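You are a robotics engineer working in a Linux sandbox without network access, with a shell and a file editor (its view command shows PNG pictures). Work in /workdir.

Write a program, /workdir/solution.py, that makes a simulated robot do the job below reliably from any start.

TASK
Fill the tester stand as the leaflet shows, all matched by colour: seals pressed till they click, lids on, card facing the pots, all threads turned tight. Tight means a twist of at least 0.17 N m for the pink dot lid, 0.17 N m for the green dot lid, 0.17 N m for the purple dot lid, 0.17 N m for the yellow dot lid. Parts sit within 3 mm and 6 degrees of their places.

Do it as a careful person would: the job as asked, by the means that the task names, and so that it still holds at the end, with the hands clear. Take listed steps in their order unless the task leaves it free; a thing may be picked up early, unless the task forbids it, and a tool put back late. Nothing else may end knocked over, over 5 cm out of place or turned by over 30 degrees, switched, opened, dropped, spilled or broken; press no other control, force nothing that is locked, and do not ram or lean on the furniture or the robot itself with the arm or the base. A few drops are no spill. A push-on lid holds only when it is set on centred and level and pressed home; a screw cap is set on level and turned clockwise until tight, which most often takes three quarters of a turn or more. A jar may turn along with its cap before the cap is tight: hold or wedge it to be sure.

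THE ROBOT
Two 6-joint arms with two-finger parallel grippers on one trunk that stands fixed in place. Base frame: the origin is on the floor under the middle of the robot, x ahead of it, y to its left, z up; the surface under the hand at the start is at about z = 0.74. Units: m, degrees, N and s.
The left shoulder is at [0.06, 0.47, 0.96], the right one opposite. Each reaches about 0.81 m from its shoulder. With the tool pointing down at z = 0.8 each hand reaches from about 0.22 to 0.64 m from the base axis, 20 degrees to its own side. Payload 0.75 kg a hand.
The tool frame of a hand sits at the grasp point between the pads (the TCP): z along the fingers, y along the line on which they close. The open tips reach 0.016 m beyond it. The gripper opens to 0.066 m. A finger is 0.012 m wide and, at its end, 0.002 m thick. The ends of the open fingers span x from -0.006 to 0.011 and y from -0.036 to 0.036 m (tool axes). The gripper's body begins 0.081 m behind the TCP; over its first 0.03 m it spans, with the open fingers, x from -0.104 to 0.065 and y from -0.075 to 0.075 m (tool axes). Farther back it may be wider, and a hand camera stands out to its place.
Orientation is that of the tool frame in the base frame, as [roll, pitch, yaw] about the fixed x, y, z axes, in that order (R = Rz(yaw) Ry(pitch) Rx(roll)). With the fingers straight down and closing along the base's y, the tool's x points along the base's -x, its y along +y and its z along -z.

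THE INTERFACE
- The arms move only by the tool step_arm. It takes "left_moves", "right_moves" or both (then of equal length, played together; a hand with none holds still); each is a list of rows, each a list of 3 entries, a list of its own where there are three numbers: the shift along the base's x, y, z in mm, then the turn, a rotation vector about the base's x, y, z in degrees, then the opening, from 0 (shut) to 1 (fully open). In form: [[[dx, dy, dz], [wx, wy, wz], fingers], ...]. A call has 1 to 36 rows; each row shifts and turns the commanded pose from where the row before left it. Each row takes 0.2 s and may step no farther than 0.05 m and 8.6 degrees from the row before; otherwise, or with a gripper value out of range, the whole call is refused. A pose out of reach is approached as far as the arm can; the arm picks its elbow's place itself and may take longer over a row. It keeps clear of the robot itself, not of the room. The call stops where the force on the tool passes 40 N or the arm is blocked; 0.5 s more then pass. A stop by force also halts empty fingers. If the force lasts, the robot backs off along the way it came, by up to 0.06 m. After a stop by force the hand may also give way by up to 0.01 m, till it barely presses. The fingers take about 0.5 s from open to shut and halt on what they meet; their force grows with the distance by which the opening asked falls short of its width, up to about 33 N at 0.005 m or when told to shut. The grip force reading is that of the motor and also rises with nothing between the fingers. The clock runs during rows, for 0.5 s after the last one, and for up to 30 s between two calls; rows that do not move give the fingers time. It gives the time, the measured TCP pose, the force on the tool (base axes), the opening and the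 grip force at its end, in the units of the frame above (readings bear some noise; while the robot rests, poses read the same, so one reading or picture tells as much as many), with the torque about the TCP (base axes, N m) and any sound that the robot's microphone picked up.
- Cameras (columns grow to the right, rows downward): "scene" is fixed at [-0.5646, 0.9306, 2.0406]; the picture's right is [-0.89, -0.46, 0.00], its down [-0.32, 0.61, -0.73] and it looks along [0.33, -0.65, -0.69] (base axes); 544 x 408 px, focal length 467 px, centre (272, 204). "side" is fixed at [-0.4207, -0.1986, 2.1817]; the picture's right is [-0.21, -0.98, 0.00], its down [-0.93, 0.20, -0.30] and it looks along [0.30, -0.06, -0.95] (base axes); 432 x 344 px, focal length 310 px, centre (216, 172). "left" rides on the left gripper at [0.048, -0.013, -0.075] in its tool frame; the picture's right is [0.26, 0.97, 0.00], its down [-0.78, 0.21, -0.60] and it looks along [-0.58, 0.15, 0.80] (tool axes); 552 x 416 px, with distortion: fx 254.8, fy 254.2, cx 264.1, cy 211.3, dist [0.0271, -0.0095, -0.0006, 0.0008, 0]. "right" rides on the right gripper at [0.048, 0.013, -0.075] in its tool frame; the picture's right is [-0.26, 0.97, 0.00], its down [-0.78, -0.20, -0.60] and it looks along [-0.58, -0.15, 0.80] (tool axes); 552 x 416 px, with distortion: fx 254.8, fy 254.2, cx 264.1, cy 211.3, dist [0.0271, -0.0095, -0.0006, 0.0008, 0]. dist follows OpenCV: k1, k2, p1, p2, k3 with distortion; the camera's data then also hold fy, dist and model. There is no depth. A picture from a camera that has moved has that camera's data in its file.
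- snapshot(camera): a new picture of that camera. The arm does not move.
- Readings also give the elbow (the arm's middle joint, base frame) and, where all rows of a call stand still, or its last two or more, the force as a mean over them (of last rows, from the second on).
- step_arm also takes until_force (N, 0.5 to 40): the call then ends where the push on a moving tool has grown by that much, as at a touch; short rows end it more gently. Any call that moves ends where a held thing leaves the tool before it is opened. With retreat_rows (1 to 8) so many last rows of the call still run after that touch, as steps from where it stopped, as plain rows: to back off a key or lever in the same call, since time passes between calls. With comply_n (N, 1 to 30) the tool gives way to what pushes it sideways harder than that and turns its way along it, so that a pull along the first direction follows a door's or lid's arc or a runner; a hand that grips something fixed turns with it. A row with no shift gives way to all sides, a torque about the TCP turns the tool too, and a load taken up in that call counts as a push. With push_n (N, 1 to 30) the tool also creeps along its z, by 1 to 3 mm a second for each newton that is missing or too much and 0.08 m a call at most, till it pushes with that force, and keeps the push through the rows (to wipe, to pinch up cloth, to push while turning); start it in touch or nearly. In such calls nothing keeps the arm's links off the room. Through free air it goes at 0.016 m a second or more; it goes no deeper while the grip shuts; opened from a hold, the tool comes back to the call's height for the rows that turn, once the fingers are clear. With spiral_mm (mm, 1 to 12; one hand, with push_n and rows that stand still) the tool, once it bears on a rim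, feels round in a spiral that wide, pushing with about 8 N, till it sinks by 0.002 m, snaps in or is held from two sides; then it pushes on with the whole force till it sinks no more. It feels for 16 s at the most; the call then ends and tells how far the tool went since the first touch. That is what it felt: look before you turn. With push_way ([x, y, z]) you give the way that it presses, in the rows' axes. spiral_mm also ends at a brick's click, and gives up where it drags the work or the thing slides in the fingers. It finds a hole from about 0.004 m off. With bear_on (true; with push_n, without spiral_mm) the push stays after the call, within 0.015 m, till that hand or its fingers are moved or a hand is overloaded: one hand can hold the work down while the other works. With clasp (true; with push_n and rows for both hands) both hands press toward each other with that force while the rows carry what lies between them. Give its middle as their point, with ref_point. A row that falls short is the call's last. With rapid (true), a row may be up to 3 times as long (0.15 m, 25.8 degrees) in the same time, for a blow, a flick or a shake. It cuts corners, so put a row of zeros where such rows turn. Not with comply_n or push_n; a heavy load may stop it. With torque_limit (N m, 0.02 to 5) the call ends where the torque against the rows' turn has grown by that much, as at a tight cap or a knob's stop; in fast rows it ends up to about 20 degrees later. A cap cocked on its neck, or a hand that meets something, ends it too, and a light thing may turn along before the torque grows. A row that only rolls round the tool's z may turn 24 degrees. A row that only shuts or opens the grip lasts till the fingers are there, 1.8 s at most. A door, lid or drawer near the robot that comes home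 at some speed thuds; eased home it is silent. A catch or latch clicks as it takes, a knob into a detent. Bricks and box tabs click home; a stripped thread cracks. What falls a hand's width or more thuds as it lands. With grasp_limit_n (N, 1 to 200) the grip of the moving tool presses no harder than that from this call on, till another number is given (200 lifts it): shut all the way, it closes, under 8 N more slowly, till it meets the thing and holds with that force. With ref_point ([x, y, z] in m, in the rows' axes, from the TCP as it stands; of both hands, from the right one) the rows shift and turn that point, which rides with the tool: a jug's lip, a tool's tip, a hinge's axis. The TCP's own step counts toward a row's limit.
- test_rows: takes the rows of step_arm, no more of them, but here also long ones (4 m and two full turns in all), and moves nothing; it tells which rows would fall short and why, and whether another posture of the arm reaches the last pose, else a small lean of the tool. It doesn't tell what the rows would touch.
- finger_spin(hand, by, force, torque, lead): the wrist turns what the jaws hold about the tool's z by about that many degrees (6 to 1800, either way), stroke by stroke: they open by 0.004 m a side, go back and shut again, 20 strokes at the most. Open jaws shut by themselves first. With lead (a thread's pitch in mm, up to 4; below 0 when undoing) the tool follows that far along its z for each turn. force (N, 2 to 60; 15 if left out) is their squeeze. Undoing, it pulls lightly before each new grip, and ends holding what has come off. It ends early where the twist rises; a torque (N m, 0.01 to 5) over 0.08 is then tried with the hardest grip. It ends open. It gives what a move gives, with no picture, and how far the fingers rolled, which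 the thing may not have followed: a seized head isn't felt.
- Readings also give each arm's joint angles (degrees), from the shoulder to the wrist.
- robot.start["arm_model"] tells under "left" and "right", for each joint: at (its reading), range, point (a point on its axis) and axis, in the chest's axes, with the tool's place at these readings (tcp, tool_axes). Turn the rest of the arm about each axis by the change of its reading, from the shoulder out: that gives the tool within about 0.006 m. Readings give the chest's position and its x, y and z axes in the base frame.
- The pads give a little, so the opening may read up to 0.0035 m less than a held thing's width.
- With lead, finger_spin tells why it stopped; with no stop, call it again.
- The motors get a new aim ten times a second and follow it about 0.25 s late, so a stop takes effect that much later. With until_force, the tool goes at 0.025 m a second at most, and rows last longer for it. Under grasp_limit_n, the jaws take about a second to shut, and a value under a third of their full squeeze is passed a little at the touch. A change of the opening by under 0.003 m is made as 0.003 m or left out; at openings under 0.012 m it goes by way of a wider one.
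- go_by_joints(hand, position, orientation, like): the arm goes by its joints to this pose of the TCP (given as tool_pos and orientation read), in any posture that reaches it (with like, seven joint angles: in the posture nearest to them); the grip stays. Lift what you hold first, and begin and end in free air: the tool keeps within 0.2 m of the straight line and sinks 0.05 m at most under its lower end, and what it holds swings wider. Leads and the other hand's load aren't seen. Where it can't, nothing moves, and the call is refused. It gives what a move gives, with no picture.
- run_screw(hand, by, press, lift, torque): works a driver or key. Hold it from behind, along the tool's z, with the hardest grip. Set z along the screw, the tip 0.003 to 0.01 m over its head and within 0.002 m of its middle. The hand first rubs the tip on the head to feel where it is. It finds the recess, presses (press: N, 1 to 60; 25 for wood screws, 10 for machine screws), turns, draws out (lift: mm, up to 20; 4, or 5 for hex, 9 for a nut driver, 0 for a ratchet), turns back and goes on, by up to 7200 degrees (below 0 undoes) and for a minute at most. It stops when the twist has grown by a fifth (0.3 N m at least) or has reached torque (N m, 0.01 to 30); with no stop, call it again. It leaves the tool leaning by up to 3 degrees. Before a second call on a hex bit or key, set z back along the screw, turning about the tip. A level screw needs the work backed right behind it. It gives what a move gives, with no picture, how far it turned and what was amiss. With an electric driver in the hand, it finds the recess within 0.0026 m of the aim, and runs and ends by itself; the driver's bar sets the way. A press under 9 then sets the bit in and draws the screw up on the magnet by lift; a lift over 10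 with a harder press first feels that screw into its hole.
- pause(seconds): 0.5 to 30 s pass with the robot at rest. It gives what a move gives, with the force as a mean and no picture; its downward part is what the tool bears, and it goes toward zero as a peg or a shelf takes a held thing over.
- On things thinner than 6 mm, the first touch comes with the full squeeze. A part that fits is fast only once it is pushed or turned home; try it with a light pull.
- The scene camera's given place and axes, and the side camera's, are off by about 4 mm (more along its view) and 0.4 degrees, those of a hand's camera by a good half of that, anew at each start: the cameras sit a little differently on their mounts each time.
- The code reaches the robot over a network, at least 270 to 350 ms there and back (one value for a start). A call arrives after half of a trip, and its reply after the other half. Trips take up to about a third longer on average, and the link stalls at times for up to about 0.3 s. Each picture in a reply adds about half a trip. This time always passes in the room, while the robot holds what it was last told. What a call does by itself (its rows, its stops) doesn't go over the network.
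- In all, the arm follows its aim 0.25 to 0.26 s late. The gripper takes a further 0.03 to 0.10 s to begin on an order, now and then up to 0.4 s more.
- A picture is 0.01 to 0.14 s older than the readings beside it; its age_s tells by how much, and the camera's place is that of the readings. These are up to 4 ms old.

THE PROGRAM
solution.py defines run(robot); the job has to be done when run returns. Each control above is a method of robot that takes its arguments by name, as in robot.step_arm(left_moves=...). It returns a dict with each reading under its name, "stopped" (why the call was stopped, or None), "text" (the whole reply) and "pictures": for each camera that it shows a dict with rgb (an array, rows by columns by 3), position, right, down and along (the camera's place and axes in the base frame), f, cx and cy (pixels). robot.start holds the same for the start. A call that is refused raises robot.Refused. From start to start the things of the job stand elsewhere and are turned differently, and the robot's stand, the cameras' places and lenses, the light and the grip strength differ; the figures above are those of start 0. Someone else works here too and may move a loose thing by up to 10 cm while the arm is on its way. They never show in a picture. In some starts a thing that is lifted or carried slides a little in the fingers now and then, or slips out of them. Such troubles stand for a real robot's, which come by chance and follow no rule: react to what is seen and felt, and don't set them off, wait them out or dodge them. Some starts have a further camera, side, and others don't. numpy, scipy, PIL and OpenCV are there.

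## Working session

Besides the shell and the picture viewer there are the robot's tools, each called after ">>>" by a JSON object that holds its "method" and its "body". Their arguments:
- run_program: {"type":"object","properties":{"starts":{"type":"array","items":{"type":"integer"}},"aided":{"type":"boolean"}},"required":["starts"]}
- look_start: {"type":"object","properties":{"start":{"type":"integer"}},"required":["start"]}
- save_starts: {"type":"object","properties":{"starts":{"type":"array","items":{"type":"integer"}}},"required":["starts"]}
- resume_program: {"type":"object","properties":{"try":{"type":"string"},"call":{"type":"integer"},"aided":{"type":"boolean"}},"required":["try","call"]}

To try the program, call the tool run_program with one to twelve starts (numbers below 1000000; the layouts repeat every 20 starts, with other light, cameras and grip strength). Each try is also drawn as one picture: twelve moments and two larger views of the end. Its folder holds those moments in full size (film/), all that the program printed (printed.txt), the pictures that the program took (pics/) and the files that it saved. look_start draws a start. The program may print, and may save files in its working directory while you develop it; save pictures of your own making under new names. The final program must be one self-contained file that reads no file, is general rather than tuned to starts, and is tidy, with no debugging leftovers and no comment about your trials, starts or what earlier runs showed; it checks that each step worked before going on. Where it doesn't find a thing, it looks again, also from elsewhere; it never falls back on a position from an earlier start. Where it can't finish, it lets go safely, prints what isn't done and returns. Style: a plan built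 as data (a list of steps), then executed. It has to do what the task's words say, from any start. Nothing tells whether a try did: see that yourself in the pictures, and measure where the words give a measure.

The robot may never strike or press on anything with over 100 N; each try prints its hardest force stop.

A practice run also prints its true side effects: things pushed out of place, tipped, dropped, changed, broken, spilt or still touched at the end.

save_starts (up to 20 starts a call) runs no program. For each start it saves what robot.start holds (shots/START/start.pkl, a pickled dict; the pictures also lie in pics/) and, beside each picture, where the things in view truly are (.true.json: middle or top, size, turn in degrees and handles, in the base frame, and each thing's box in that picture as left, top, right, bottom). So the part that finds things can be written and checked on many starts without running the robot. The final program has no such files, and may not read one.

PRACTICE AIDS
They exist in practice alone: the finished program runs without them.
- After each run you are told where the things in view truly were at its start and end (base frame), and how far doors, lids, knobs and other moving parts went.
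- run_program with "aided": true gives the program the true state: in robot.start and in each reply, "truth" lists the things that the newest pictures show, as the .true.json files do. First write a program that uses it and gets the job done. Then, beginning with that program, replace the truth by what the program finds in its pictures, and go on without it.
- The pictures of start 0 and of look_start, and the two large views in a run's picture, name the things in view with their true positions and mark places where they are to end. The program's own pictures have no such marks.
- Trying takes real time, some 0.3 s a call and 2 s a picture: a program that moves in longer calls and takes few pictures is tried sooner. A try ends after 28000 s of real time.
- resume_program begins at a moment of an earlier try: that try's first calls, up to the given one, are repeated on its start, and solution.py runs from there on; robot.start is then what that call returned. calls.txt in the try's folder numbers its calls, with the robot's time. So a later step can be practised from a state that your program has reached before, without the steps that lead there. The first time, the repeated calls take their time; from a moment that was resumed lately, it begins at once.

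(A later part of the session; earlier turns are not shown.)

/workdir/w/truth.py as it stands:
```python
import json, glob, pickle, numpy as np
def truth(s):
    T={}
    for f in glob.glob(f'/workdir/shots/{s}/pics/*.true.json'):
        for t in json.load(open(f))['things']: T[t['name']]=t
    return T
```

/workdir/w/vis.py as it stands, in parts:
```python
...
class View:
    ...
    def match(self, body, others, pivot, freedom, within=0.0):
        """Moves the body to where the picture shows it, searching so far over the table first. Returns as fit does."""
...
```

View /workdir/w/a.png

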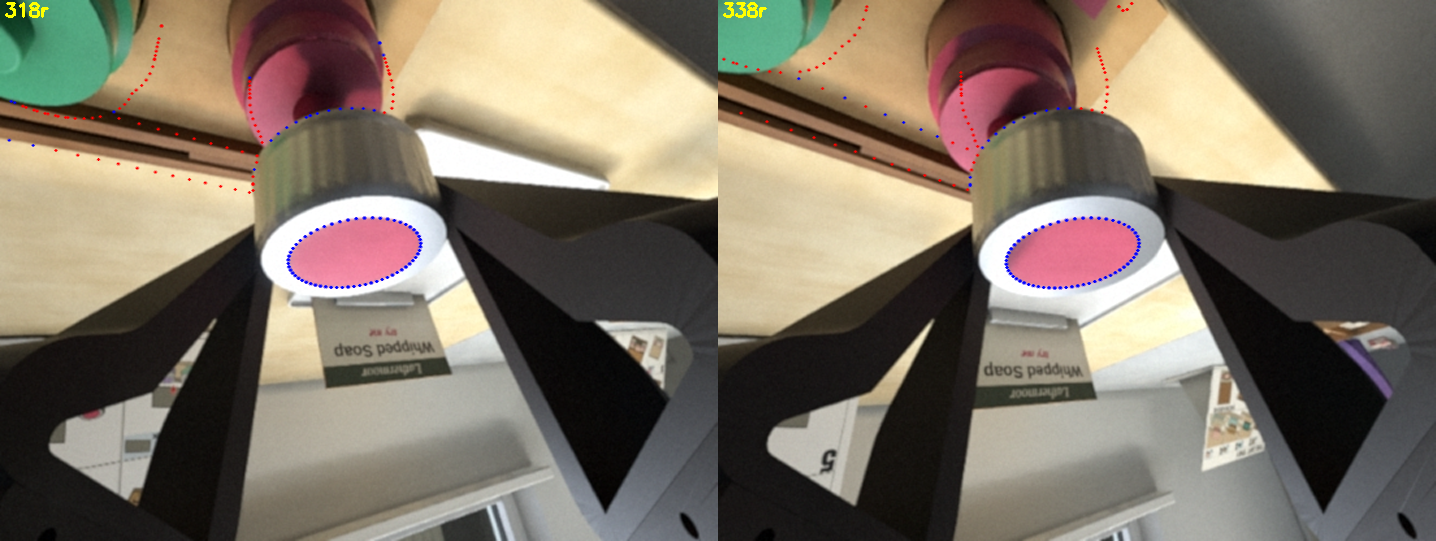

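```bash
cd /workdir/w; cat > ss.py <<'E'
import glob,re,sys,collections
for run in sys.argv[1:]:
  for f in sorted(glob.glob('/workdir/runs/%03d_*/trace.txt'%int(run))):
    step='';o=[]
    for l in open(f):
        if '=====' in l: step=''.join(w[:3] for w in l.split()[4:]).replace('set','')
        m=re.match(r'\[(\d+) .* (\w) see (stand|card|\w+ \w+) \[([^\]]*)\]( NO)?',l)
        if m and m[4]:
            s=max(map(float,m[4].split(',')))
            if m[3]=='stand' and s<.68 and step!='sur': o.append('%s%s:%s:%.2f'%(m[1],m[2],step,s))
    print(f.split('/')[-2][-3:],*o[:16])
E
python ss.py 36; cat vd.py | head -40
```

```text
100
102
105 318r:lidpin:0.51 323r:lidpin:0.51 328r:lidpin:0.51 333r:lidpin:0.51 338r:lidpin:0.53 343r:lidpin:0.51
106 312r:lidpin:0.60
107
109 28r:bri:0.37
110 320r:lidpin:0.63
111 636r:lidyel:0.66 638r:scryel:0.61
112
117 346r:lidpin:0.65
118
119
# offline helpers
import sys,pickle,time
exec(open('/workdir/w/core.py').read()); exec(open('/workdir/w/vis.py').read())
from truth import truth
np.set_printoptions(precision=4, suppress=True, linewidth=200)
def rpy(v): return Rotation.from_euler('xyz',v,degrees=True).as_matrix()
def camR(p): return Rotation.from_matrix(np.c_[p['right'],p['down'],p['along']]).as_matrix()
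def views(run):
    L=pickle.load(open(f'/workdir/runs/{run}/log.pkl','rb')); out=[]; last={}; T={}
    for i,(tag,c,r) in enumerate(L):
        last.update({k:v for k,v in r.items() if k!='pictures'})
        for t in r.get('truth',[]): T[t['name']]=t
        for h,p in r.get('pictures',{}).items():
            if h in('left','right') and h+'_tool_pos' in last: out.append((h,p,dict(last),dict(T),i))
    return out
H={'pot':.042,'seal':.016,'lid':.024,'card':.1,'stand':.028}
def things(T):
    out={}
    for n,t in T.items():
        w=n.split(); k=w[-1]
        if k not in H: continue
        th=Thing(k,w[0] if w[0] in COLOURS else None); th.p=np.array(t['centre'],float)-[0,0,H[k]/2]; th.R=rz(t['yaw'])
        if k=='card': th.R=th.R@turn([-t['tilt'],0,0]); th.p=np.array(t['centre'],float)-th.R[:,2]*.05
        out[th.name]=th
    return out
def calibrate(pic,h,w):
    t,R=nominal_mount(h); v=View(pic,np.zeros(3),np.eye(3),(t,R),None); pairs=finger_edges(w)
    n=v.normals(pairs); st=np.full((len(pairs),3),-.6); g=np.arange(-7,7.1,1)*1e-3
    s=v.slide(pairs[:,0],n,st,np.array([[x,y,z] for x in g for y in g for z in g[::2]]))
    m,sup=v.fit(lambda sh,sp:(pairs[:,0]+s+sh,n,st),np.zeros(3),np.eye(6)[:,:3]*.003)
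    return -(s+m[:3]),sup
def overlay(v,body,others,S=2,mask=True):
    im=cv2.resize(np.ascontiguousarray(v.picture['rgb'][:,:,::-1]),None,fx=S,fy=S,interpolation=cv2.INTER_CUBIC)
    if mask:
        for c in cv2.findContours(np.uint8(v.clear>0),cv2.RETR_LIST,cv2.CHAIN_APPROX_SIMPLE)[0]: cv2.polylines(im,[(c*S).astype(np.int32)],True,(255,255,0),1)
    P,n,st=v.edges(body,others)
    if len(P):
        f,s=v.search(P,n,st,2); px=v.pixels(P); ok=(s>.2)&(norm(f-px,axis=1)<1.3)
        for q,o in zip(px,ok): cv2.circle(im,tuple(((q+.5)*S*16-8).round().astype(int).tolist()),14,(255,0,0) if o else (0,0,255),-1,cv2.LINE_AA,4)
    return im
```

```bash
cd /workdir/w; ls; wc -l core.py arm.py vis.py job.py main.py; cat cfg.py
```

```text
_e.py
_q.py
a.png
arm.py
arm_v4.py
b.png
ba.py
ba2.py
ba3.pkl
base.py
c.png
cfg.py
core.py
dev.py
devfit.py
e1.py
e10.py
e11.py
e12.py
e13.py
e2.py
e3.py
e3h.py
e4.py
e5.py
e6.py
e7.py
e8.py
e9.py
ed.py
fing.pkl
fing.py
fing2.py
fing3.py
fit.py
g1.py
harness.py
hs.py
hue.pkl
hue.py
hue2.py
job.py
job_v1.py
job_v2.py
job_v3.py
job_v4.py
job_v5.py
kin.py
lag.py
lay.py
left0.png
left1.png
lg.py
lib.py
main.py
mask_left.png
mask_right.png
mk.sh
mkf.sh
mont.py
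ns.py
ns2.py
ns3.py
ns4.py
p.py
pc.py
pl.py
plot.py
pv.py
rd.py
rel.py
right0.png
right1.png
s1.py
s2.py
scene0.png
scene1.png
ss.py
sv.py
t.py
t1.py
t2.py
t3.py
t4.py
t5.py
t6.py
t7.py
t8.py
t9.py
tq.pkl
tq.py
tq2.py
truth.py
tw.py
tw2.py
vd.py
vis.py
vis_v1.py
vis_v5.py
vt.py
x1.py
   88 core.py
  109 arm.py
  333 vis.py
  837 job.py
   34 main.py
 1401 total
calls=950
```

```bash
cd /workdir/w; cat core.py arm.py
```

```text
"""Fills the tester stand: pots, seals and lids matched by colour, then the header card.

The stand is first drawn to a place where both arms reach all its wells. Every thing is found by fitting its shape
to the pictures of the hand cameras. PLAN, at the end of the file, lists the steps; run() works through them.
"""
import itertools
from collections import Counter, namedtuple
from contextlib import suppress

import cv2
import numpy as np
from scipy.spatial.transform import Rotation

norm = np.linalg.norm


class Trouble(Exception):
    """A step has not worked this time."""


class Misplaced(Trouble):
    """A step cannot work before the step ahead of it is done again."""


# ---------------------------------------------------------------- the arms

DOWN = np.diag([-1.0, 1.0, -1.0])
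UP = np.array([0.0, 0.0, 1.0])
SHOULDER = {'left': np.array([0.06, 0.47, 0.96]), 'right': np.array([0.06, -0.47, 0.96])}
UPPER_ARM, FOREARM, HAND = np.array([0.06, 0.0, 0.3]), 0.3, 0.2
JOINT_STIFFNESS = np.radians([43, 265, 227, 10, 37, 10.4])


def turn(vector):
    return Rotation.from_rotvec(vector, degrees=True).as_matrix()


def rz(angle):
    return turn([0, 0, angle])


def ry(angle):
    return turn([0, angle, 0])


def rotvec(R):
    return Rotation.from_matrix(R).as_rotvec(degrees=True)


def wrap(angle, period=360.0):
    return (angle + period / 2) % period - period / 2


def bearing(v):
    return np.degrees(np.arctan2(v[1], v[0]))


def at_height(p, z):
    return np.array([p[0], p[1], z])


def forward(hand, q):
    """Tool position, tool axes and Jacobian (per degree) at the joint angles q."""
    R0 = rz(q[0])
    R1 = R0 @ ry(q[1])
    R2 = R1 @ ry(q[2])
    R3 = R2 @ rz(q[3])
    R4 = R3 @ ry(q[4])
    R5 = R4 @ rz(q[5])
    base = SHOULDER[hand]
    elbow = base + R1 @ UPPER_ARM
    wrist = elbow + R2[:, 2] * FOREARM
    p = wrist + R5[:, 2] * HAND
    axes = [(base, R0[:, 2]), (base, R0[:, 1]), (elbow, R1[:, 1]), (elbow, R2[:, 2]), (wrist, R3[:, 1]), (wrist, R4[:, 2])]
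    J = np.array([np.r_[np.cross(a, p - o), a] for o, a in axes]).T * np.pi / 180
    return p, R5, J


def inverse(hand, p, R):
    w = p - HAND * R[:, 2] - SHOULDER[hand]
    upper = norm(UPPER_ARM)
    d = min(norm(w), upper + FOREARM - 1e-4)
    line = np.degrees(np.arctan2(np.hypot(w[0], w[1]), w[2]))
    shoulder = line - np.degrees(np.arccos((upper ** 2 + d * d - FOREARM ** 2) / (2 * upper * d)) + np.arctan2(UPPER_ARM[0], UPPER_ARM[2]))
    forearm = line + np.degrees(np.arccos((FOREARM ** 2 + d * d - upper ** 2) / (2 * FOREARM * d)))
    M = (rz(bearing(w)) @ ry(forearm)).T @ R
    return np.array([bearing(w), shoulder, forearm - shoulder, bearing(M[:2, 2]),
                     np.degrees(np.arccos(np.clip(M[2, 2], -1, 1))), bearing([-M[2, 0], M[2, 1]])])


class Arm:
    """One arm, in the poses that its motors read. Aims lead the wanted joint angles by sag, friction and load."""

    def __init__(self, robot, hand):
        self.robot, self.hand = robot, hand
        self.bias, self.way, self.push = np.zeros((2, 6)), np.zeros(6), np.zeros(3)
        self.sounds = ''
        self.read(robot.start)
        self.opening = min(self.width / 0.066, 1.0)
        self.command, self.adrift = None, True

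    def read(self, reply):
        hand = self.hand
        self.stopped = reply.get('stopped')
        self.p = np.array(reply[hand + '_tool_pos'])
        self.joints = [float(angle) for angle in reply[hand + '_joint angles']]
        q = np.delete(self.joints, 2)
        q *= [-1, 1, 1, -1, 1, -1] if hand == 'left' else 1
        p, _, J = forward(hand, q)
        self.q = q + np.linalg.pinv(J[:3]) @ (self.p - p)
        self.R = forward(hand, self.q)[1]
        self.width = reply[hand + '_gripper_width']
        self.sounds += reply.get('heard') or ''
        self.force = norm(reply[hand + '_wrist_force'])

    def call(self, control, **arguments):
        try:
            reply = control(**arguments)
        except self.robot.Refused as refusal:
            self.halt()
            raise Trouble(f'the {self.hand} arm refused a move: {refusal}') from refusal
        self.read(reply)
        return reply

    def start_at(self, p, R):
        """Goes to a free pose by the joints, after which the commanded pose is known."""
        angles = Rotation.from_matrix(R).as_euler('xyz', degrees=True)
        self.call(self.robot.go_by_joints, hand=self.hand, position=p.tolist(), orientation=angles.tolist(), like=self.joints)
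        self.command, self.adrift = (p, R), False

    def halt(self):
        """After a stop, the commanded pose is known only roughly."""
        self.command, self.adrift, self.push = self.aim(self.q), True, np.zeros(3)

    def regain(self):
        """Makes the commanded pose known again; the hand has to be in free air."""
        with suppress(Trouble):
            self.start_at(*self.aim(self.q))

    def aim(self, q, way=0.0, push=(0, 0, 0)):
        p, _, J = forward(self.hand, q)
        out = norm((p - SHOULDER[self.hand])[:2])
        sag = np.array([0, -2.2 * out, -0.6, 0, 0, 0])
        friction = np.array([0.22, 0.2 + out, 0.45, 0.1, 0.11, 0.25]) * way
        bias = (self.bias[0] * (1 - way) + self.bias[1] * (1 + way)) / 2
        return forward(self.hand, q + sag + friction + bias + np.degrees(J[:3].T @ push) / JOINT_STIFFNESS)[:2]

    def play(self, path, push=None, opening=None, learn=True, **options):
        """Runs a list of joint poses, a row each, while the push on the work changes evenly to the given force."""
        push = self.push if push is None else np.array(push, float)
        self.opening = self.opening if opening is None else opening
        poses, last, way = [], self.q, np.zeros(6)
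        for k, q in enumerate(path, 1):
            moving = np.abs(q - last) > 0.03
            way, last = np.where(moving, np.sign(q - last), way), np.where(moving, q, last)
            poses.append(self.aim(q, np.where(way, way, 0.6 * self.way), self.push + (push - self.push) * k / len(path)))
        self.way, self.push = np.where(way, way, self.way), push
        rows = []
        for p, R in poses:
            shift, spin = p - self.command[0], rotvec(R @ self.command[1].T)
            rolling = norm(shift) < 1e-6 and norm(np.cross(spin, R[:, 2])) < 1e-3
            parts = int(max(norm(shift) / 0.049, norm(spin) / (23.5 if rolling else 8.5))) + 1
            rows += [[(1000 * shift / parts).tolist(), (spin / parts).tolist(), float(self.opening)]] * parts
            self.command = (p, R)
        for first in range(0, len(rows), 36):
            reply = self.call(self.robot.step_arm, **{self.hand + '_moves': rows[first:first + 36]}, **options)
            gave_way = norm(push) > 20 and self.force < 8
            if self.stopped or gave_way or 'short by' in reply['text']:
                self.halt()
                return False
        if learn and not push.any():
            self.bias = np.clip(self.bias + 0.4 * (way == [[-1], [1]]) * (path[-1] - self.q), -0.7, 0.7)
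        return True

    def move(self, p, R, step=0.04, **options):
        """Moves along a straight line; the wrist rolls the way that its range allows."""
        goal = inverse(self.hand, p, R)
        count = int(max(norm(p - self.p) / step, abs(goal[5] - self.q[5] - goal[0] + self.q[0]) / 7.5, norm(rotvec(R @ self.R.T)) / 7.5)) + 1
        path = [inverse(self.hand, self.p + (p - self.p) * t, forward(self.hand, self.q + (goal - self.q) * t)[1])
                for t in np.arange(1, count + 1) / count]
        return self.play(path, **options)

    def trim(self, poses, joints, lever, **options):
        """Small moves of the point at the lever (tool axes) by few joints, which the friction upsets least."""
        weight = np.array([1, 1, 1 in joints, 0.002, 0.002, 0.05])
        J = forward(self.hand, self.q)[2]
        J[:3] += np.cross(J[3:].T, self.R @ lever).T
        solver = np.linalg.pinv(J * weight[:, None] * np.isin(range(6), joints)) * weight
        changes = [solver @ np.r_[p - self.p + (R - self.R) @ lever, np.radians(rotvec(R @ self.R.T))] for p, R in poses]
        return self.play([self.q + change * (np.abs(change) > 0.06) for change in changes], **options)

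    def grip(self, opening):
        self.opening = opening
        self.call(self.robot.step_arm, **{self.hand + '_moves': [[[0, 0, 0], [0, 0, 0], float(opening)]] * 4})
        if self.stopped:
            self.halt()
        return self.width
```

```bash
cd /workdir/w; cat vis.py
```

```text
# ---------------------------------------------------------------- the things

TABLE, TRAY_FLOOR = 0.74, 0.744
COLOURS = ('pink', 'green', 'purple', 'yellow')
MATERIALS = COLOURS + ('wood', 'grey', 'dark', 'black', 'ground', 'vague')
WOOD, GREY, DARK, _, GROUND, VAGUE = range(len(COLOURS), len(MATERIALS))
CHROMA = np.array([[1, -1, 0], [1, 1, -2]]) / np.sqrt([[2], [6]])
HUES = np.array([[0.45, 0.17], [-0.42, 0.03], [0.18, -0.33], [0.16, 0.73],
                 [0.14, 0.35], [0.02, 0.05], [0.2, 0.35], [0.1, 0.2], [0.06, 0.17], [0, 0]])
TABLE_HUE = np.array([0.07, 0.23])
BRIGHTNESS = np.array([0, 0, 0, 0, 0, 0, -0.45, -1.0, 0, 0])

DECK, WELL_FLOOR, RAIL_TOP, FILM = 0.0198, 0.0123, 0.0283, 1e-5
WELLS = {colour: np.array([(k - 1.5) * 0.074, -0.0074, WELL_FLOOR]) for k, colour in enumerate(COLOURS)}
SLOT, TAG_Y = np.array([0.0, 0.047, WELL_FLOOR]), -0.0445
PATCH = {'pot': (0.025, 0.03, 0.1), 'seal': (0.006, 0.028, 0.06), 'lid': (0.024, 0.022, 0.048)}
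ANY_WAY_UP = [rz(heading) @ ry(tilt) for tilt, count in ((0, 1), (20, 8), (42, 12), (66, 16), (90, 18), (145, 8), (180, 1))
              for heading in np.arange(count) * 360 / count]
POSTURES = {'pot': ANY_WAY_UP, 'seal': ANY_WAY_UP[:9], 'lid': ANY_WAY_UP}


class Solid:
    """An upright cylinder (a radius) or box (two half sizes). A hollow one is cut out of those listed before it."""

    def __init__(self, material, size, low, high, at=(0, 0), hollow=False):
        self.material, self.hollow = MATERIALS.index(material), hollow
        self.radius = size if np.isscalar(size) else None
        self.centre = np.array([at[0], at[1], (low + high) / 2])
        self.half = np.r_[np.broadcast_to(size, 2), (high - low) / 2]

    def span(self, eye, rays):
        """How far along each ray it enters and leaves."""
        eye = eye - self.centre
        with np.errstate(all='ignore'):
            a, b = (-self.half - eye) / rays, (self.half - eye) / rays
            near, far = np.minimum(a, b).max(1), np.maximum(a, b).min(1)
            if self.radius:
                square, linear = (rays[:, :2] ** 2).sum(1), rays[:, :2] @ eye[:2]
                root = np.sqrt(linear ** 2 - square * (eye[:2] @ eye[:2] - self.radius ** 2))
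                near, far = np.maximum(near, (-linear - root) / square), np.minimum(far, (-linear + root) / square)
        return near, far

    def outline(self, eye):
        """Pairs of neighbouring points along its edges, as seen from the eye."""
        if self.radius:
            def rim(degrees, z):
                return np.c_[self.radius * np.cos(np.radians(degrees)), self.radius * np.sin(np.radians(degrees)), z + 0 * degrees]
            towards = eye - self.centre
            side = np.degrees(np.arccos(min(self.radius / (norm(towards[:2]) + 1e-9), 1)))
            ring = np.arange(0, 360, 6.0)
            pairs = [np.stack([rim(ring, z), rim(ring + 0.1, z)], 1) for z in (-self.half[2], self.half[2])]
            lines = [(rim(np.array([bearing(towards) + s]), 0)[0], 2) for s in (-side, side)]
        else:
            pairs = []
            lines = [(np.roll([0, a, b], axis) * self.half, axis) for axis in range(3) for a in (-1, 1) for b in (-1, 1)]
        for middle, axis in lines:
            count = int(min(self.half[axis] / 0.001, 20 + self.half[axis] / 0.006))
            steps = (2 * np.arange(count) + 1.0 - count) / max(count, 1) * self.half[axis]
            pairs.append(middle + (steps[:, None] + [0, 1e-4])[..., None] * np.eye(3)[axis])
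        return np.concatenate(pairs) + self.centre

    def distance(self, points):
        d = np.abs(points - self.centre)
        d = np.c_[norm(d[:, :2], axis=1) - self.radius, d[:, 2] - self.half[2]] if self.radius else d - self.half
        return norm(np.maximum(d, 0), axis=1) + np.minimum(d.max(1), 0)


def solids_of(kind, colour):
    """The shape of a thing, above the middle of its underside."""
    if kind == 'pot':
        return [Solid(colour, 0.0241, 0.013, 0.03), Solid(colour, 0.0212, 0.03, 0.042), Solid('vague', 0.0241, 0, 0.013),
                Solid(colour, 0.0188, 0.03, 0.042 + FILM, hollow=True), Solid('grey', 0.0188, 0.03, 0.0328), Solid(colour, 0.0241, -FILM, 0)]
    if kind == 'seal':
        return [Solid(colour, 0.0209, 0.0047, 0.0063), Solid(colour, 0.0065, 0.0063, 0.016)]
    if kind == 'lid':
        return [Solid('grey', 0.0247, 0, 0.024), Solid(colour, 0.0168, 0.024, 0.024 + FILM)]
    if kind == 'card':
        return [Solid('dark', (0.075, 0.001), 0.012, 0.1), Solid('vague', (0.075, 0.001), 0, 0.012),
                Solid('black', (0.075, FILM), 0.08, 0.1, (0, -0.001)), Solid('wood', (0.075, 0.001), 0.1, 0.1 + FILM)]
    solids = [Solid('wood', (0.15, 0.055), 0, DECK), Solid('dark', (0.15, 0.008), DECK, RAIL_TOP, SLOT)]
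    for tag, well in WELLS.items():
        solids += [Solid(tag, (0.018, 0.006), DECK, DECK + FILM, (well[0], TAG_Y)),
                   Solid('dark', 0.025, WELL_FLOOR - FILM, DECK + FILM, well, hollow=True),
                   Solid('wood', 0.0251, WELL_FLOOR - 0.001, WELL_FLOOR, well)]
    return solids


class Thing:
    def __init__(self, kind, colour=None):
        self.kind, self.colour, self.solids = kind, colour, solids_of(kind, colour)
        self.name = f'{colour} {kind}' if colour else kind
        self.p, self.R, self.astray = None, np.eye(3), False
        self.foot = np.array([-0.075 * (kind == 'card'), 0, 0])

    def local(self, points):
        return (points - self.p) @ self.R

    def world(self, points):
        return np.asarray(points) @ self.R.T + self.p

    @property
    def yaw(self):
        return bearing(self.R[:, 0])

    def lowest(self):
        return min(self.world(solid.outline(UP))[..., 2].min() for solid in self.solids)


def displace(things, shift, spin, pivot):
    for thing in things:
        thing.p, thing.R = spin @ (thing.p - pivot) + pivot + shift, spin @ thing.R


def first_hits(things, eye, rays):
    """The material that each ray meets first (table or tray where it meets nothing), and after how many of its lengths."""
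    nearest, seen = np.full(len(rays), np.inf), np.full(len(rays), GROUND)
    for thing in things:
        origin, ways = thing.local(eye), rays @ thing.R
        depth, material = np.full(len(rays), np.inf), seen.copy()
        for solid in thing.solids:
            near, far = solid.span(origin, ways)
            hit = (near <= depth) & (depth < far) if solid.hollow else (0 < near) & (near < far) & (near < depth)
            depth[hit], material[hit] = (far if solid.hollow else near)[hit], solid.material
        seen, nearest = np.where(depth < nearest, material, seen), np.minimum(depth, nearest)
    return seen, nearest


def contrast(a, b):
    """The step in log colour from material a to b: in hue beside a colour, in brightness beside a dark part."""
    coloured = np.minimum(a, b) < WOOD
    steps = np.where(coloured[:, None], (HUES[b] - HUES[a]) @ CHROMA, (BRIGHTNESS[b] - BRIGHTNESS[a])[:, None])
    return steps * (np.maximum(a, b) < VAGUE)[:, None]


# ---------------------------------------------------------------- the hand cameras

def nominal_mount(hand):
    side = -1 if hand == 'left' else 1
    right, along = np.array([-side * 0.2561, 0.9666, 0]), np.array([-0.5769, -side * 0.1528, 0.8024])
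    return np.array([0.048, side * 0.013, -0.075]), Rotation.from_matrix(np.c_[right, np.cross(along, right), along]).as_matrix()


def finger_edges(width):
    """Pairs of points on the fingers' outlines (tool axes), so ordered that the finger lies to their right in a picture."""
    pairs = []
    for s in (-1, 1):
        for a, b, count in (([0.01295, 0.01241, -0.00613], [0.00842, 0.00329, 0.01587], 14), ([0.0069, 0, 0.01587], [0.0004, 0, 0.01587], 8),
                            ([-0.00106, 0, 0.01587], [-0.01547, 0.00397, -0.02413], 16)):
            t = (np.arange(count)[:, None] + 0.5) / count + [0, -s * 1e-3]
            pairs.append((a + t[..., None] * np.subtract(b, a) + [0, width / 2, 0]) * [1, s, 1])
    return np.concatenate(pairs)


class View:
    """A hand camera's picture, with the place of the camera and the part that the fingers hide."""

    def __init__(self, picture, p, R, mount, width, cast=np.zeros(3)):
        self.picture = picture
        self.rgb = cv2.GaussianBlur(picture['rgb'].astype(np.float32), (0, 0), 0.8) + 12
        self.log = np.float32(np.log(cv2.GaussianBlur(self.rgb, (0, 0), 1.0)) - cast)
        self.K = np.array([[picture['f'], 0, picture['cx']], [0, picture['fy'], picture['cy']], [0, 0, 1]])
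        self.eye, self.axes = p + R @ mount[0], R @ mount[1]
        self.clear = np.ones(self.rgb.shape[:2], np.float32)
        finger = np.array([[0.0088, -0.0002, 0.0162], [-0.0013, -0.0002, 0.0162], [0.0088, 0.0036, 0.0162],
                           [0.025, 0.038, -0.046], [-0.034, 0.002, -0.075], [-0.02, 0.07, -0.075]])
        for s in (-1, 1) if width is not None else ():
            corners = self.pixels((finger + [0, width / 2, 0]) * [1, s, 1] @ R.T + p)
            cv2.fillConvexPoly(self.clear, cv2.convexHull(corners.astype(np.int32)), 0)
        self.clear = cv2.erode(self.clear, np.ones((5, 5)), borderValue=0)

    def pixels(self, points):
        c = (points - self.eye) @ self.axes
        x, y = (c[..., k] / np.maximum(c[..., 2], 0.002) for k in (0, 1))
        k1, k2, p1, p2, k3 = self.picture['dist']
        r2 = np.minimum(x * x + y * y, 3)
        scale = 1 + r2 * (k1 + r2 * (k2 + r2 * k3))
        bent = np.stack([x * scale + 2 * p1 * x * y + p2 * (r2 + 2 * x * x), y * scale + p1 * (r2 + 2 * y * y) + 2 * p2 * x * y], -1)
        return np.clip(bent * self.K.diagonal()[:2] + self.K[:2, 2], -2e4, 2e4)

    def on_plane(self, pixel, z):
        ray = self.axes @ np.r_[cv2.undistortPoints(np.float64([[pixel]]), self.K, np.float64(self.picture['dist']))[0, 0], 1]
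        return self.eye + ray * (z - self.eye[2]) / min(ray[2], -0.05)

    @staticmethod
    def sample(image, pixels):
        return cv2.remap(image, pixels.astype(np.float32), None, cv2.INTER_LINEAR)

    def normals(self, pairs):
        tangent = np.diff(self.pixels(pairs), axis=1)[:, 0]
        return tangent[:, ::-1] * [-1, 1] / (norm(tangent, axis=1, keepdims=True) + 1e-12)

    def edges(self, body, others):
        """Points on the body's edges that should show in the picture, their normals there and the colour step across them."""
        pairs = np.concatenate([thing.world(solid.outline(thing.local(self.eye))) for thing in body for solid in thing.solids])
        pairs = pairs[self.sample(self.clear, self.pixels(pairs[:, :1]))[:, 0] > 0.99] if len(pairs) else pairs
        rays = pairs[:, 0] - self.eye
        across = np.cross(rays, pairs[:, 1] - pairs[:, 0])
        across *= (norm(rays, axis=1) / (norm(across, axis=1) + 1e-15) / self.K[0, 0])[:, None]
        seen = first_hits(body + others, self.eye, np.concatenate([rays + across * k for k in (-1.5, -0.1, 0.1, 1.5)]))[0].reshape(4, -1)
        steps = contrast(seen[1], seen[2])
        keep = (seen[0] == seen[1]) & (seen[2] == seen[3]) & steps.any(1)
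        return pairs[keep, 0], self.normals(pairs[keep]), steps[keep]

    def search(self, points, normals, steps, reach):
        """Where each edge is met along its normal, and how strongly: 1 is the expected step."""
        along = np.arange(-reach - 2, reach + 2.1, 0.5)
        pixels = self.pixels(points)
        lines = pixels[:, None] + along[:, None] * normals[:, None]
        profile = self.sample(self.rgb, lines)
        profile = (profile / (profile.mean(1, keepdims=True) + 1e-6) * (steps / (steps ** 2).sum(1, keepdims=True))[:, None]).sum(2)
        clear = self.sample(self.clear, lines) > 0.99
        slope = 1.6 * (profile[:, 4:] - profile[:, :-4]) * (clear[:, 4:] & clear[:, :-4])
        before, peak, after, along = slope[:, :-2], slope[:, 1:-1], slope[:, 2:], along[3:-3]
        peaks = np.maximum(peak, 0) * (peak >= before) * (peak > after)
        best = np.arange(len(points)), (np.sqrt(peaks) * np.exp(-0.5 * (along / reach) ** 2)).argmax(1)
        offset = along[best[1]] + np.clip(0.25 * (before - after)[best] / np.minimum((before - 2 * peak + after)[best], -1e-9), -0.5, 0.5)
        return pixels + offset[:, None] * normals, peaks[best]

    def slide(self, points, normals, steps, shifts):
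        """The one of the shifts at which the edges fit the picture best."""
        some = slice(None, None, len(points) // 160 + 1)
        pixels, score = self.pixels(points[some] + shifts[:, None]), 0
        sides = [pixels + k * normals[some] for k in (-3, 3)]
        score = ((self.sample(self.log, sides[1]) - self.sample(self.log, sides[0])) * steps[some]).sum(2) / (steps[some] ** 2).sum(1)
        score = np.clip(score, -0.3, 0.6) * (self.sample(self.clear, sides[0]) * self.sample(self.clear, sides[1]) > 0.99)
        return shifts[score.sum(1).argmax()]

    def fit(self, model, pivot, freedom, reaches=(7, 4, 3, 3)):
        """Fits a rigid motion about the pivot to the edges that model(shift, spin) gives.

        The columns of freedom are the likely motions (m, degrees). Returns the motion and the share of edges found.
        """
        x, support = np.zeros(freedom.shape[1]), 0.0
        for reach in reaches:
            motion = freedom @ x
            points, normals, steps = model(motion[:3], turn(motion[3:]))
            if len(points) < 12:
                return motion, 0.0
            found, strength = self.search(points, normals, steps, reach)
            pixels = self.pixels(points)
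            miss = ((found - pixels) * normals).sum(1)
            slopes = np.array([((self.pixels(points + 1e-3 * (f[:3] + np.cross(np.radians(f[3:]), points - pivot))) - pixels) * normals).sum(1)
                               for f in freedom.T]).T / 1e-3
            change, tolerance = np.zeros_like(x), np.clip(0.001 * self.K[0, 0] / norm(points - self.eye, axis=1), 1.3, 2.2)
            for k in range(8):
                weight = np.clip(2.5 * strength - 0.25, 0, 1) / (1 + ((miss - slopes @ change) / np.maximum(reach * 0.8 ** k, tolerance)) ** 2) ** 2 / 4
                change = np.linalg.solve(slopes.T @ (slopes * weight[:, None]) + np.eye(len(x)), slopes.T @ (weight * miss) - x)
            x += change
            met = (strength > 0.2) & (np.abs(miss - slopes @ change) < tolerance)
            by_hue = steps.sum(1) ** 2 < 1e-6
            support = min(met[group].sum() / max(group.sum(), 45) for group in (by_hue, ~by_hue) if group.mean() > 0.25)
        return freedom @ x, support

    def match(self, body, others, pivot, freedom, within=0.0):
        """Moves the body to where the picture shows it, searching so far over the table first. Returns as fit does."""
        if within:
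            edges = self.edges(body, others)
            if len(edges[0]) < 12:
                return np.zeros(6), 0.0
            step = max(0.009 * norm(edges[0].mean(0) - self.eye), within / 20)
            grid = np.arange(-(within // step), within // step + 1) * step
            displace(body, self.slide(*edges, np.array([[x, y, 0] for x in grid for y in grid])), np.eye(3), pivot)
        start = [(thing.p, thing.R) for thing in body]

        def model(shift, spin):
            for thing, pose in zip(body, start):
                thing.p, thing.R = pose
            displace(body, shift, spin, pivot)
            return self.edges(body, others)

        motion, support = self.fit(model, pivot, freedom)
        model(motion[:3], turn(motion[3:]))
        return motion, support

    def rings(self, centre, *radii):
        """The log colours along level circles, as far as all of them are in sight."""
        circle = np.array([rz(angle)[0] for angle in range(0, 360, 15)])
        pixels = self.pixels(centre + np.multiply.outer(radii, circle))
        return self.sample(self.log, pixels)[:, (self.sample(self.clear, pixels) > 0.99).all(0)]

    def shows_lid(self, lid):
        """Whether the coloured dot has a bright ring round it."""
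        ring, dot = self.rings(lid.world(UP * 0.024), 0.0205, 0.012).mean(2)
        return (ring - dot > -0.08).sum() > len(ring) / 2

    def shows_seal(self, seal):
        """Whether the seal's colour covers the soap in the pot."""
        hue = HUES[MATERIALS.index(seal.colour)] - HUES[GREY]
        strength = (self.rings(seal.world(UP * 0.005), 0.008, 0.012, 0.016) @ CHROMA.T - HUES[GREY]) @ hue / (hue @ hue)
        return (strength > 0.52).sum() > 0.85 * max(strength.size, 36)

    def colour_cast(self):
        """How far the colours are off, judged by the table, which is the largest bright surface."""
        hues, brightness = self.log @ CHROMA.T, self.log.mean(2)
        usable = (self.clear > 0) & (self.picture['rgb'].max(2) < 250)
        hues = hues[usable & (brightness > np.percentile(brightness[usable], 75) - 0.3)]
        return (np.median(hues[np.abs(hues[:, 1] - np.percentile(hues[:, 1], 60)) < 0.06], axis=0) - TABLE_HUE) @ CHROMA

    def labels(self):
        """The nearest material by hue for each pixel, or -1 where it is hidden or too dark to tell."""
        label = norm((self.log @ CHROMA.T)[:, :, None] - HUES[:DARK], axis=3).argmin(2)
        return np.where((self.clear > 0) & (self.rgb.max(2) > 45), label, -1)

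    def blobs(self, colour, z, least, most):
        """The middles of the patches of that colour whose size on the plane at z lies between the given widths."""
        _, _, boxes, _ = cv2.connectedComponentsWithStats(np.uint8(self.labels() == MATERIALS.index(colour)))
        middles = []
        for left, top, wide, high, area in boxes[1:]:
            middle = self.on_plane((left + wide / 2 - 0.5, top + high / 2 - 0.5), z)
            if area > 15 and least < max(wide, high) * ((middle - self.eye) @ self.axes[:, 2]) / self.K[0, 0] < most:
                middles.append(middle)
        return middles

    def guesses(self, thing, others):
        """Poses, best first, in which a thing that may lie any way up would cover a stray patch of its colour."""
        colour, labels, guess, found = MATERIALS.index(thing.colour), self.labels(), Thing(thing.kind, thing.colour), []
        steps = np.linspace(-0.048, 0.048, 41)
        for middle in self.blobs(thing.colour, TABLE + 0.03, 0.018, 0.14):
            rays = middle - self.eye + np.array([[x, y, 0] for x in steps for y in steps]) @ self.axes.T
            shown, visible = (self.sample(np.float32(mask), self.pixels(self.eye + rays[None]))[0] > 0.5 for mask in (labels == colour, labels >= 0))
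            known, depth = first_hits(others, self.eye, rays)
            rays, shown, depth = (values[visible & (known != colour)] for values in (rays, shown, depth))
            for guess.R, level in itertools.product(POSTURES[thing.kind], (0.0, 0.02, 0.045)) if shown.sum() > 40 else ():
                ray = rays[shown].mean(0)
                for _ in range(2):
                    guess.p = self.eye + ray * (TABLE + level + 0.018 - self.eye[2]) / min(ray[2], -0.05) - guess.R[:, 2] * PATCH[thing.kind][0]
                    seen, near = first_hits([guess], self.eye, rays)
                    covered = np.isin(seen, (colour, VAGUE)) & (near < depth + 0.03)
                    ray = ray + rays[shown].mean(0) - rays[covered if covered.any() else shown].mean(0)
                found.append(((covered & shown).sum() / (covered | shown).sum() + 0.1 * (guess.R[2, 2] > 0.99), guess.p, guess.R))
        return [pose for overlap, *pose in sorted(found, key=lambda entry: -entry[0])[:10] if overlap > 0.5]
```

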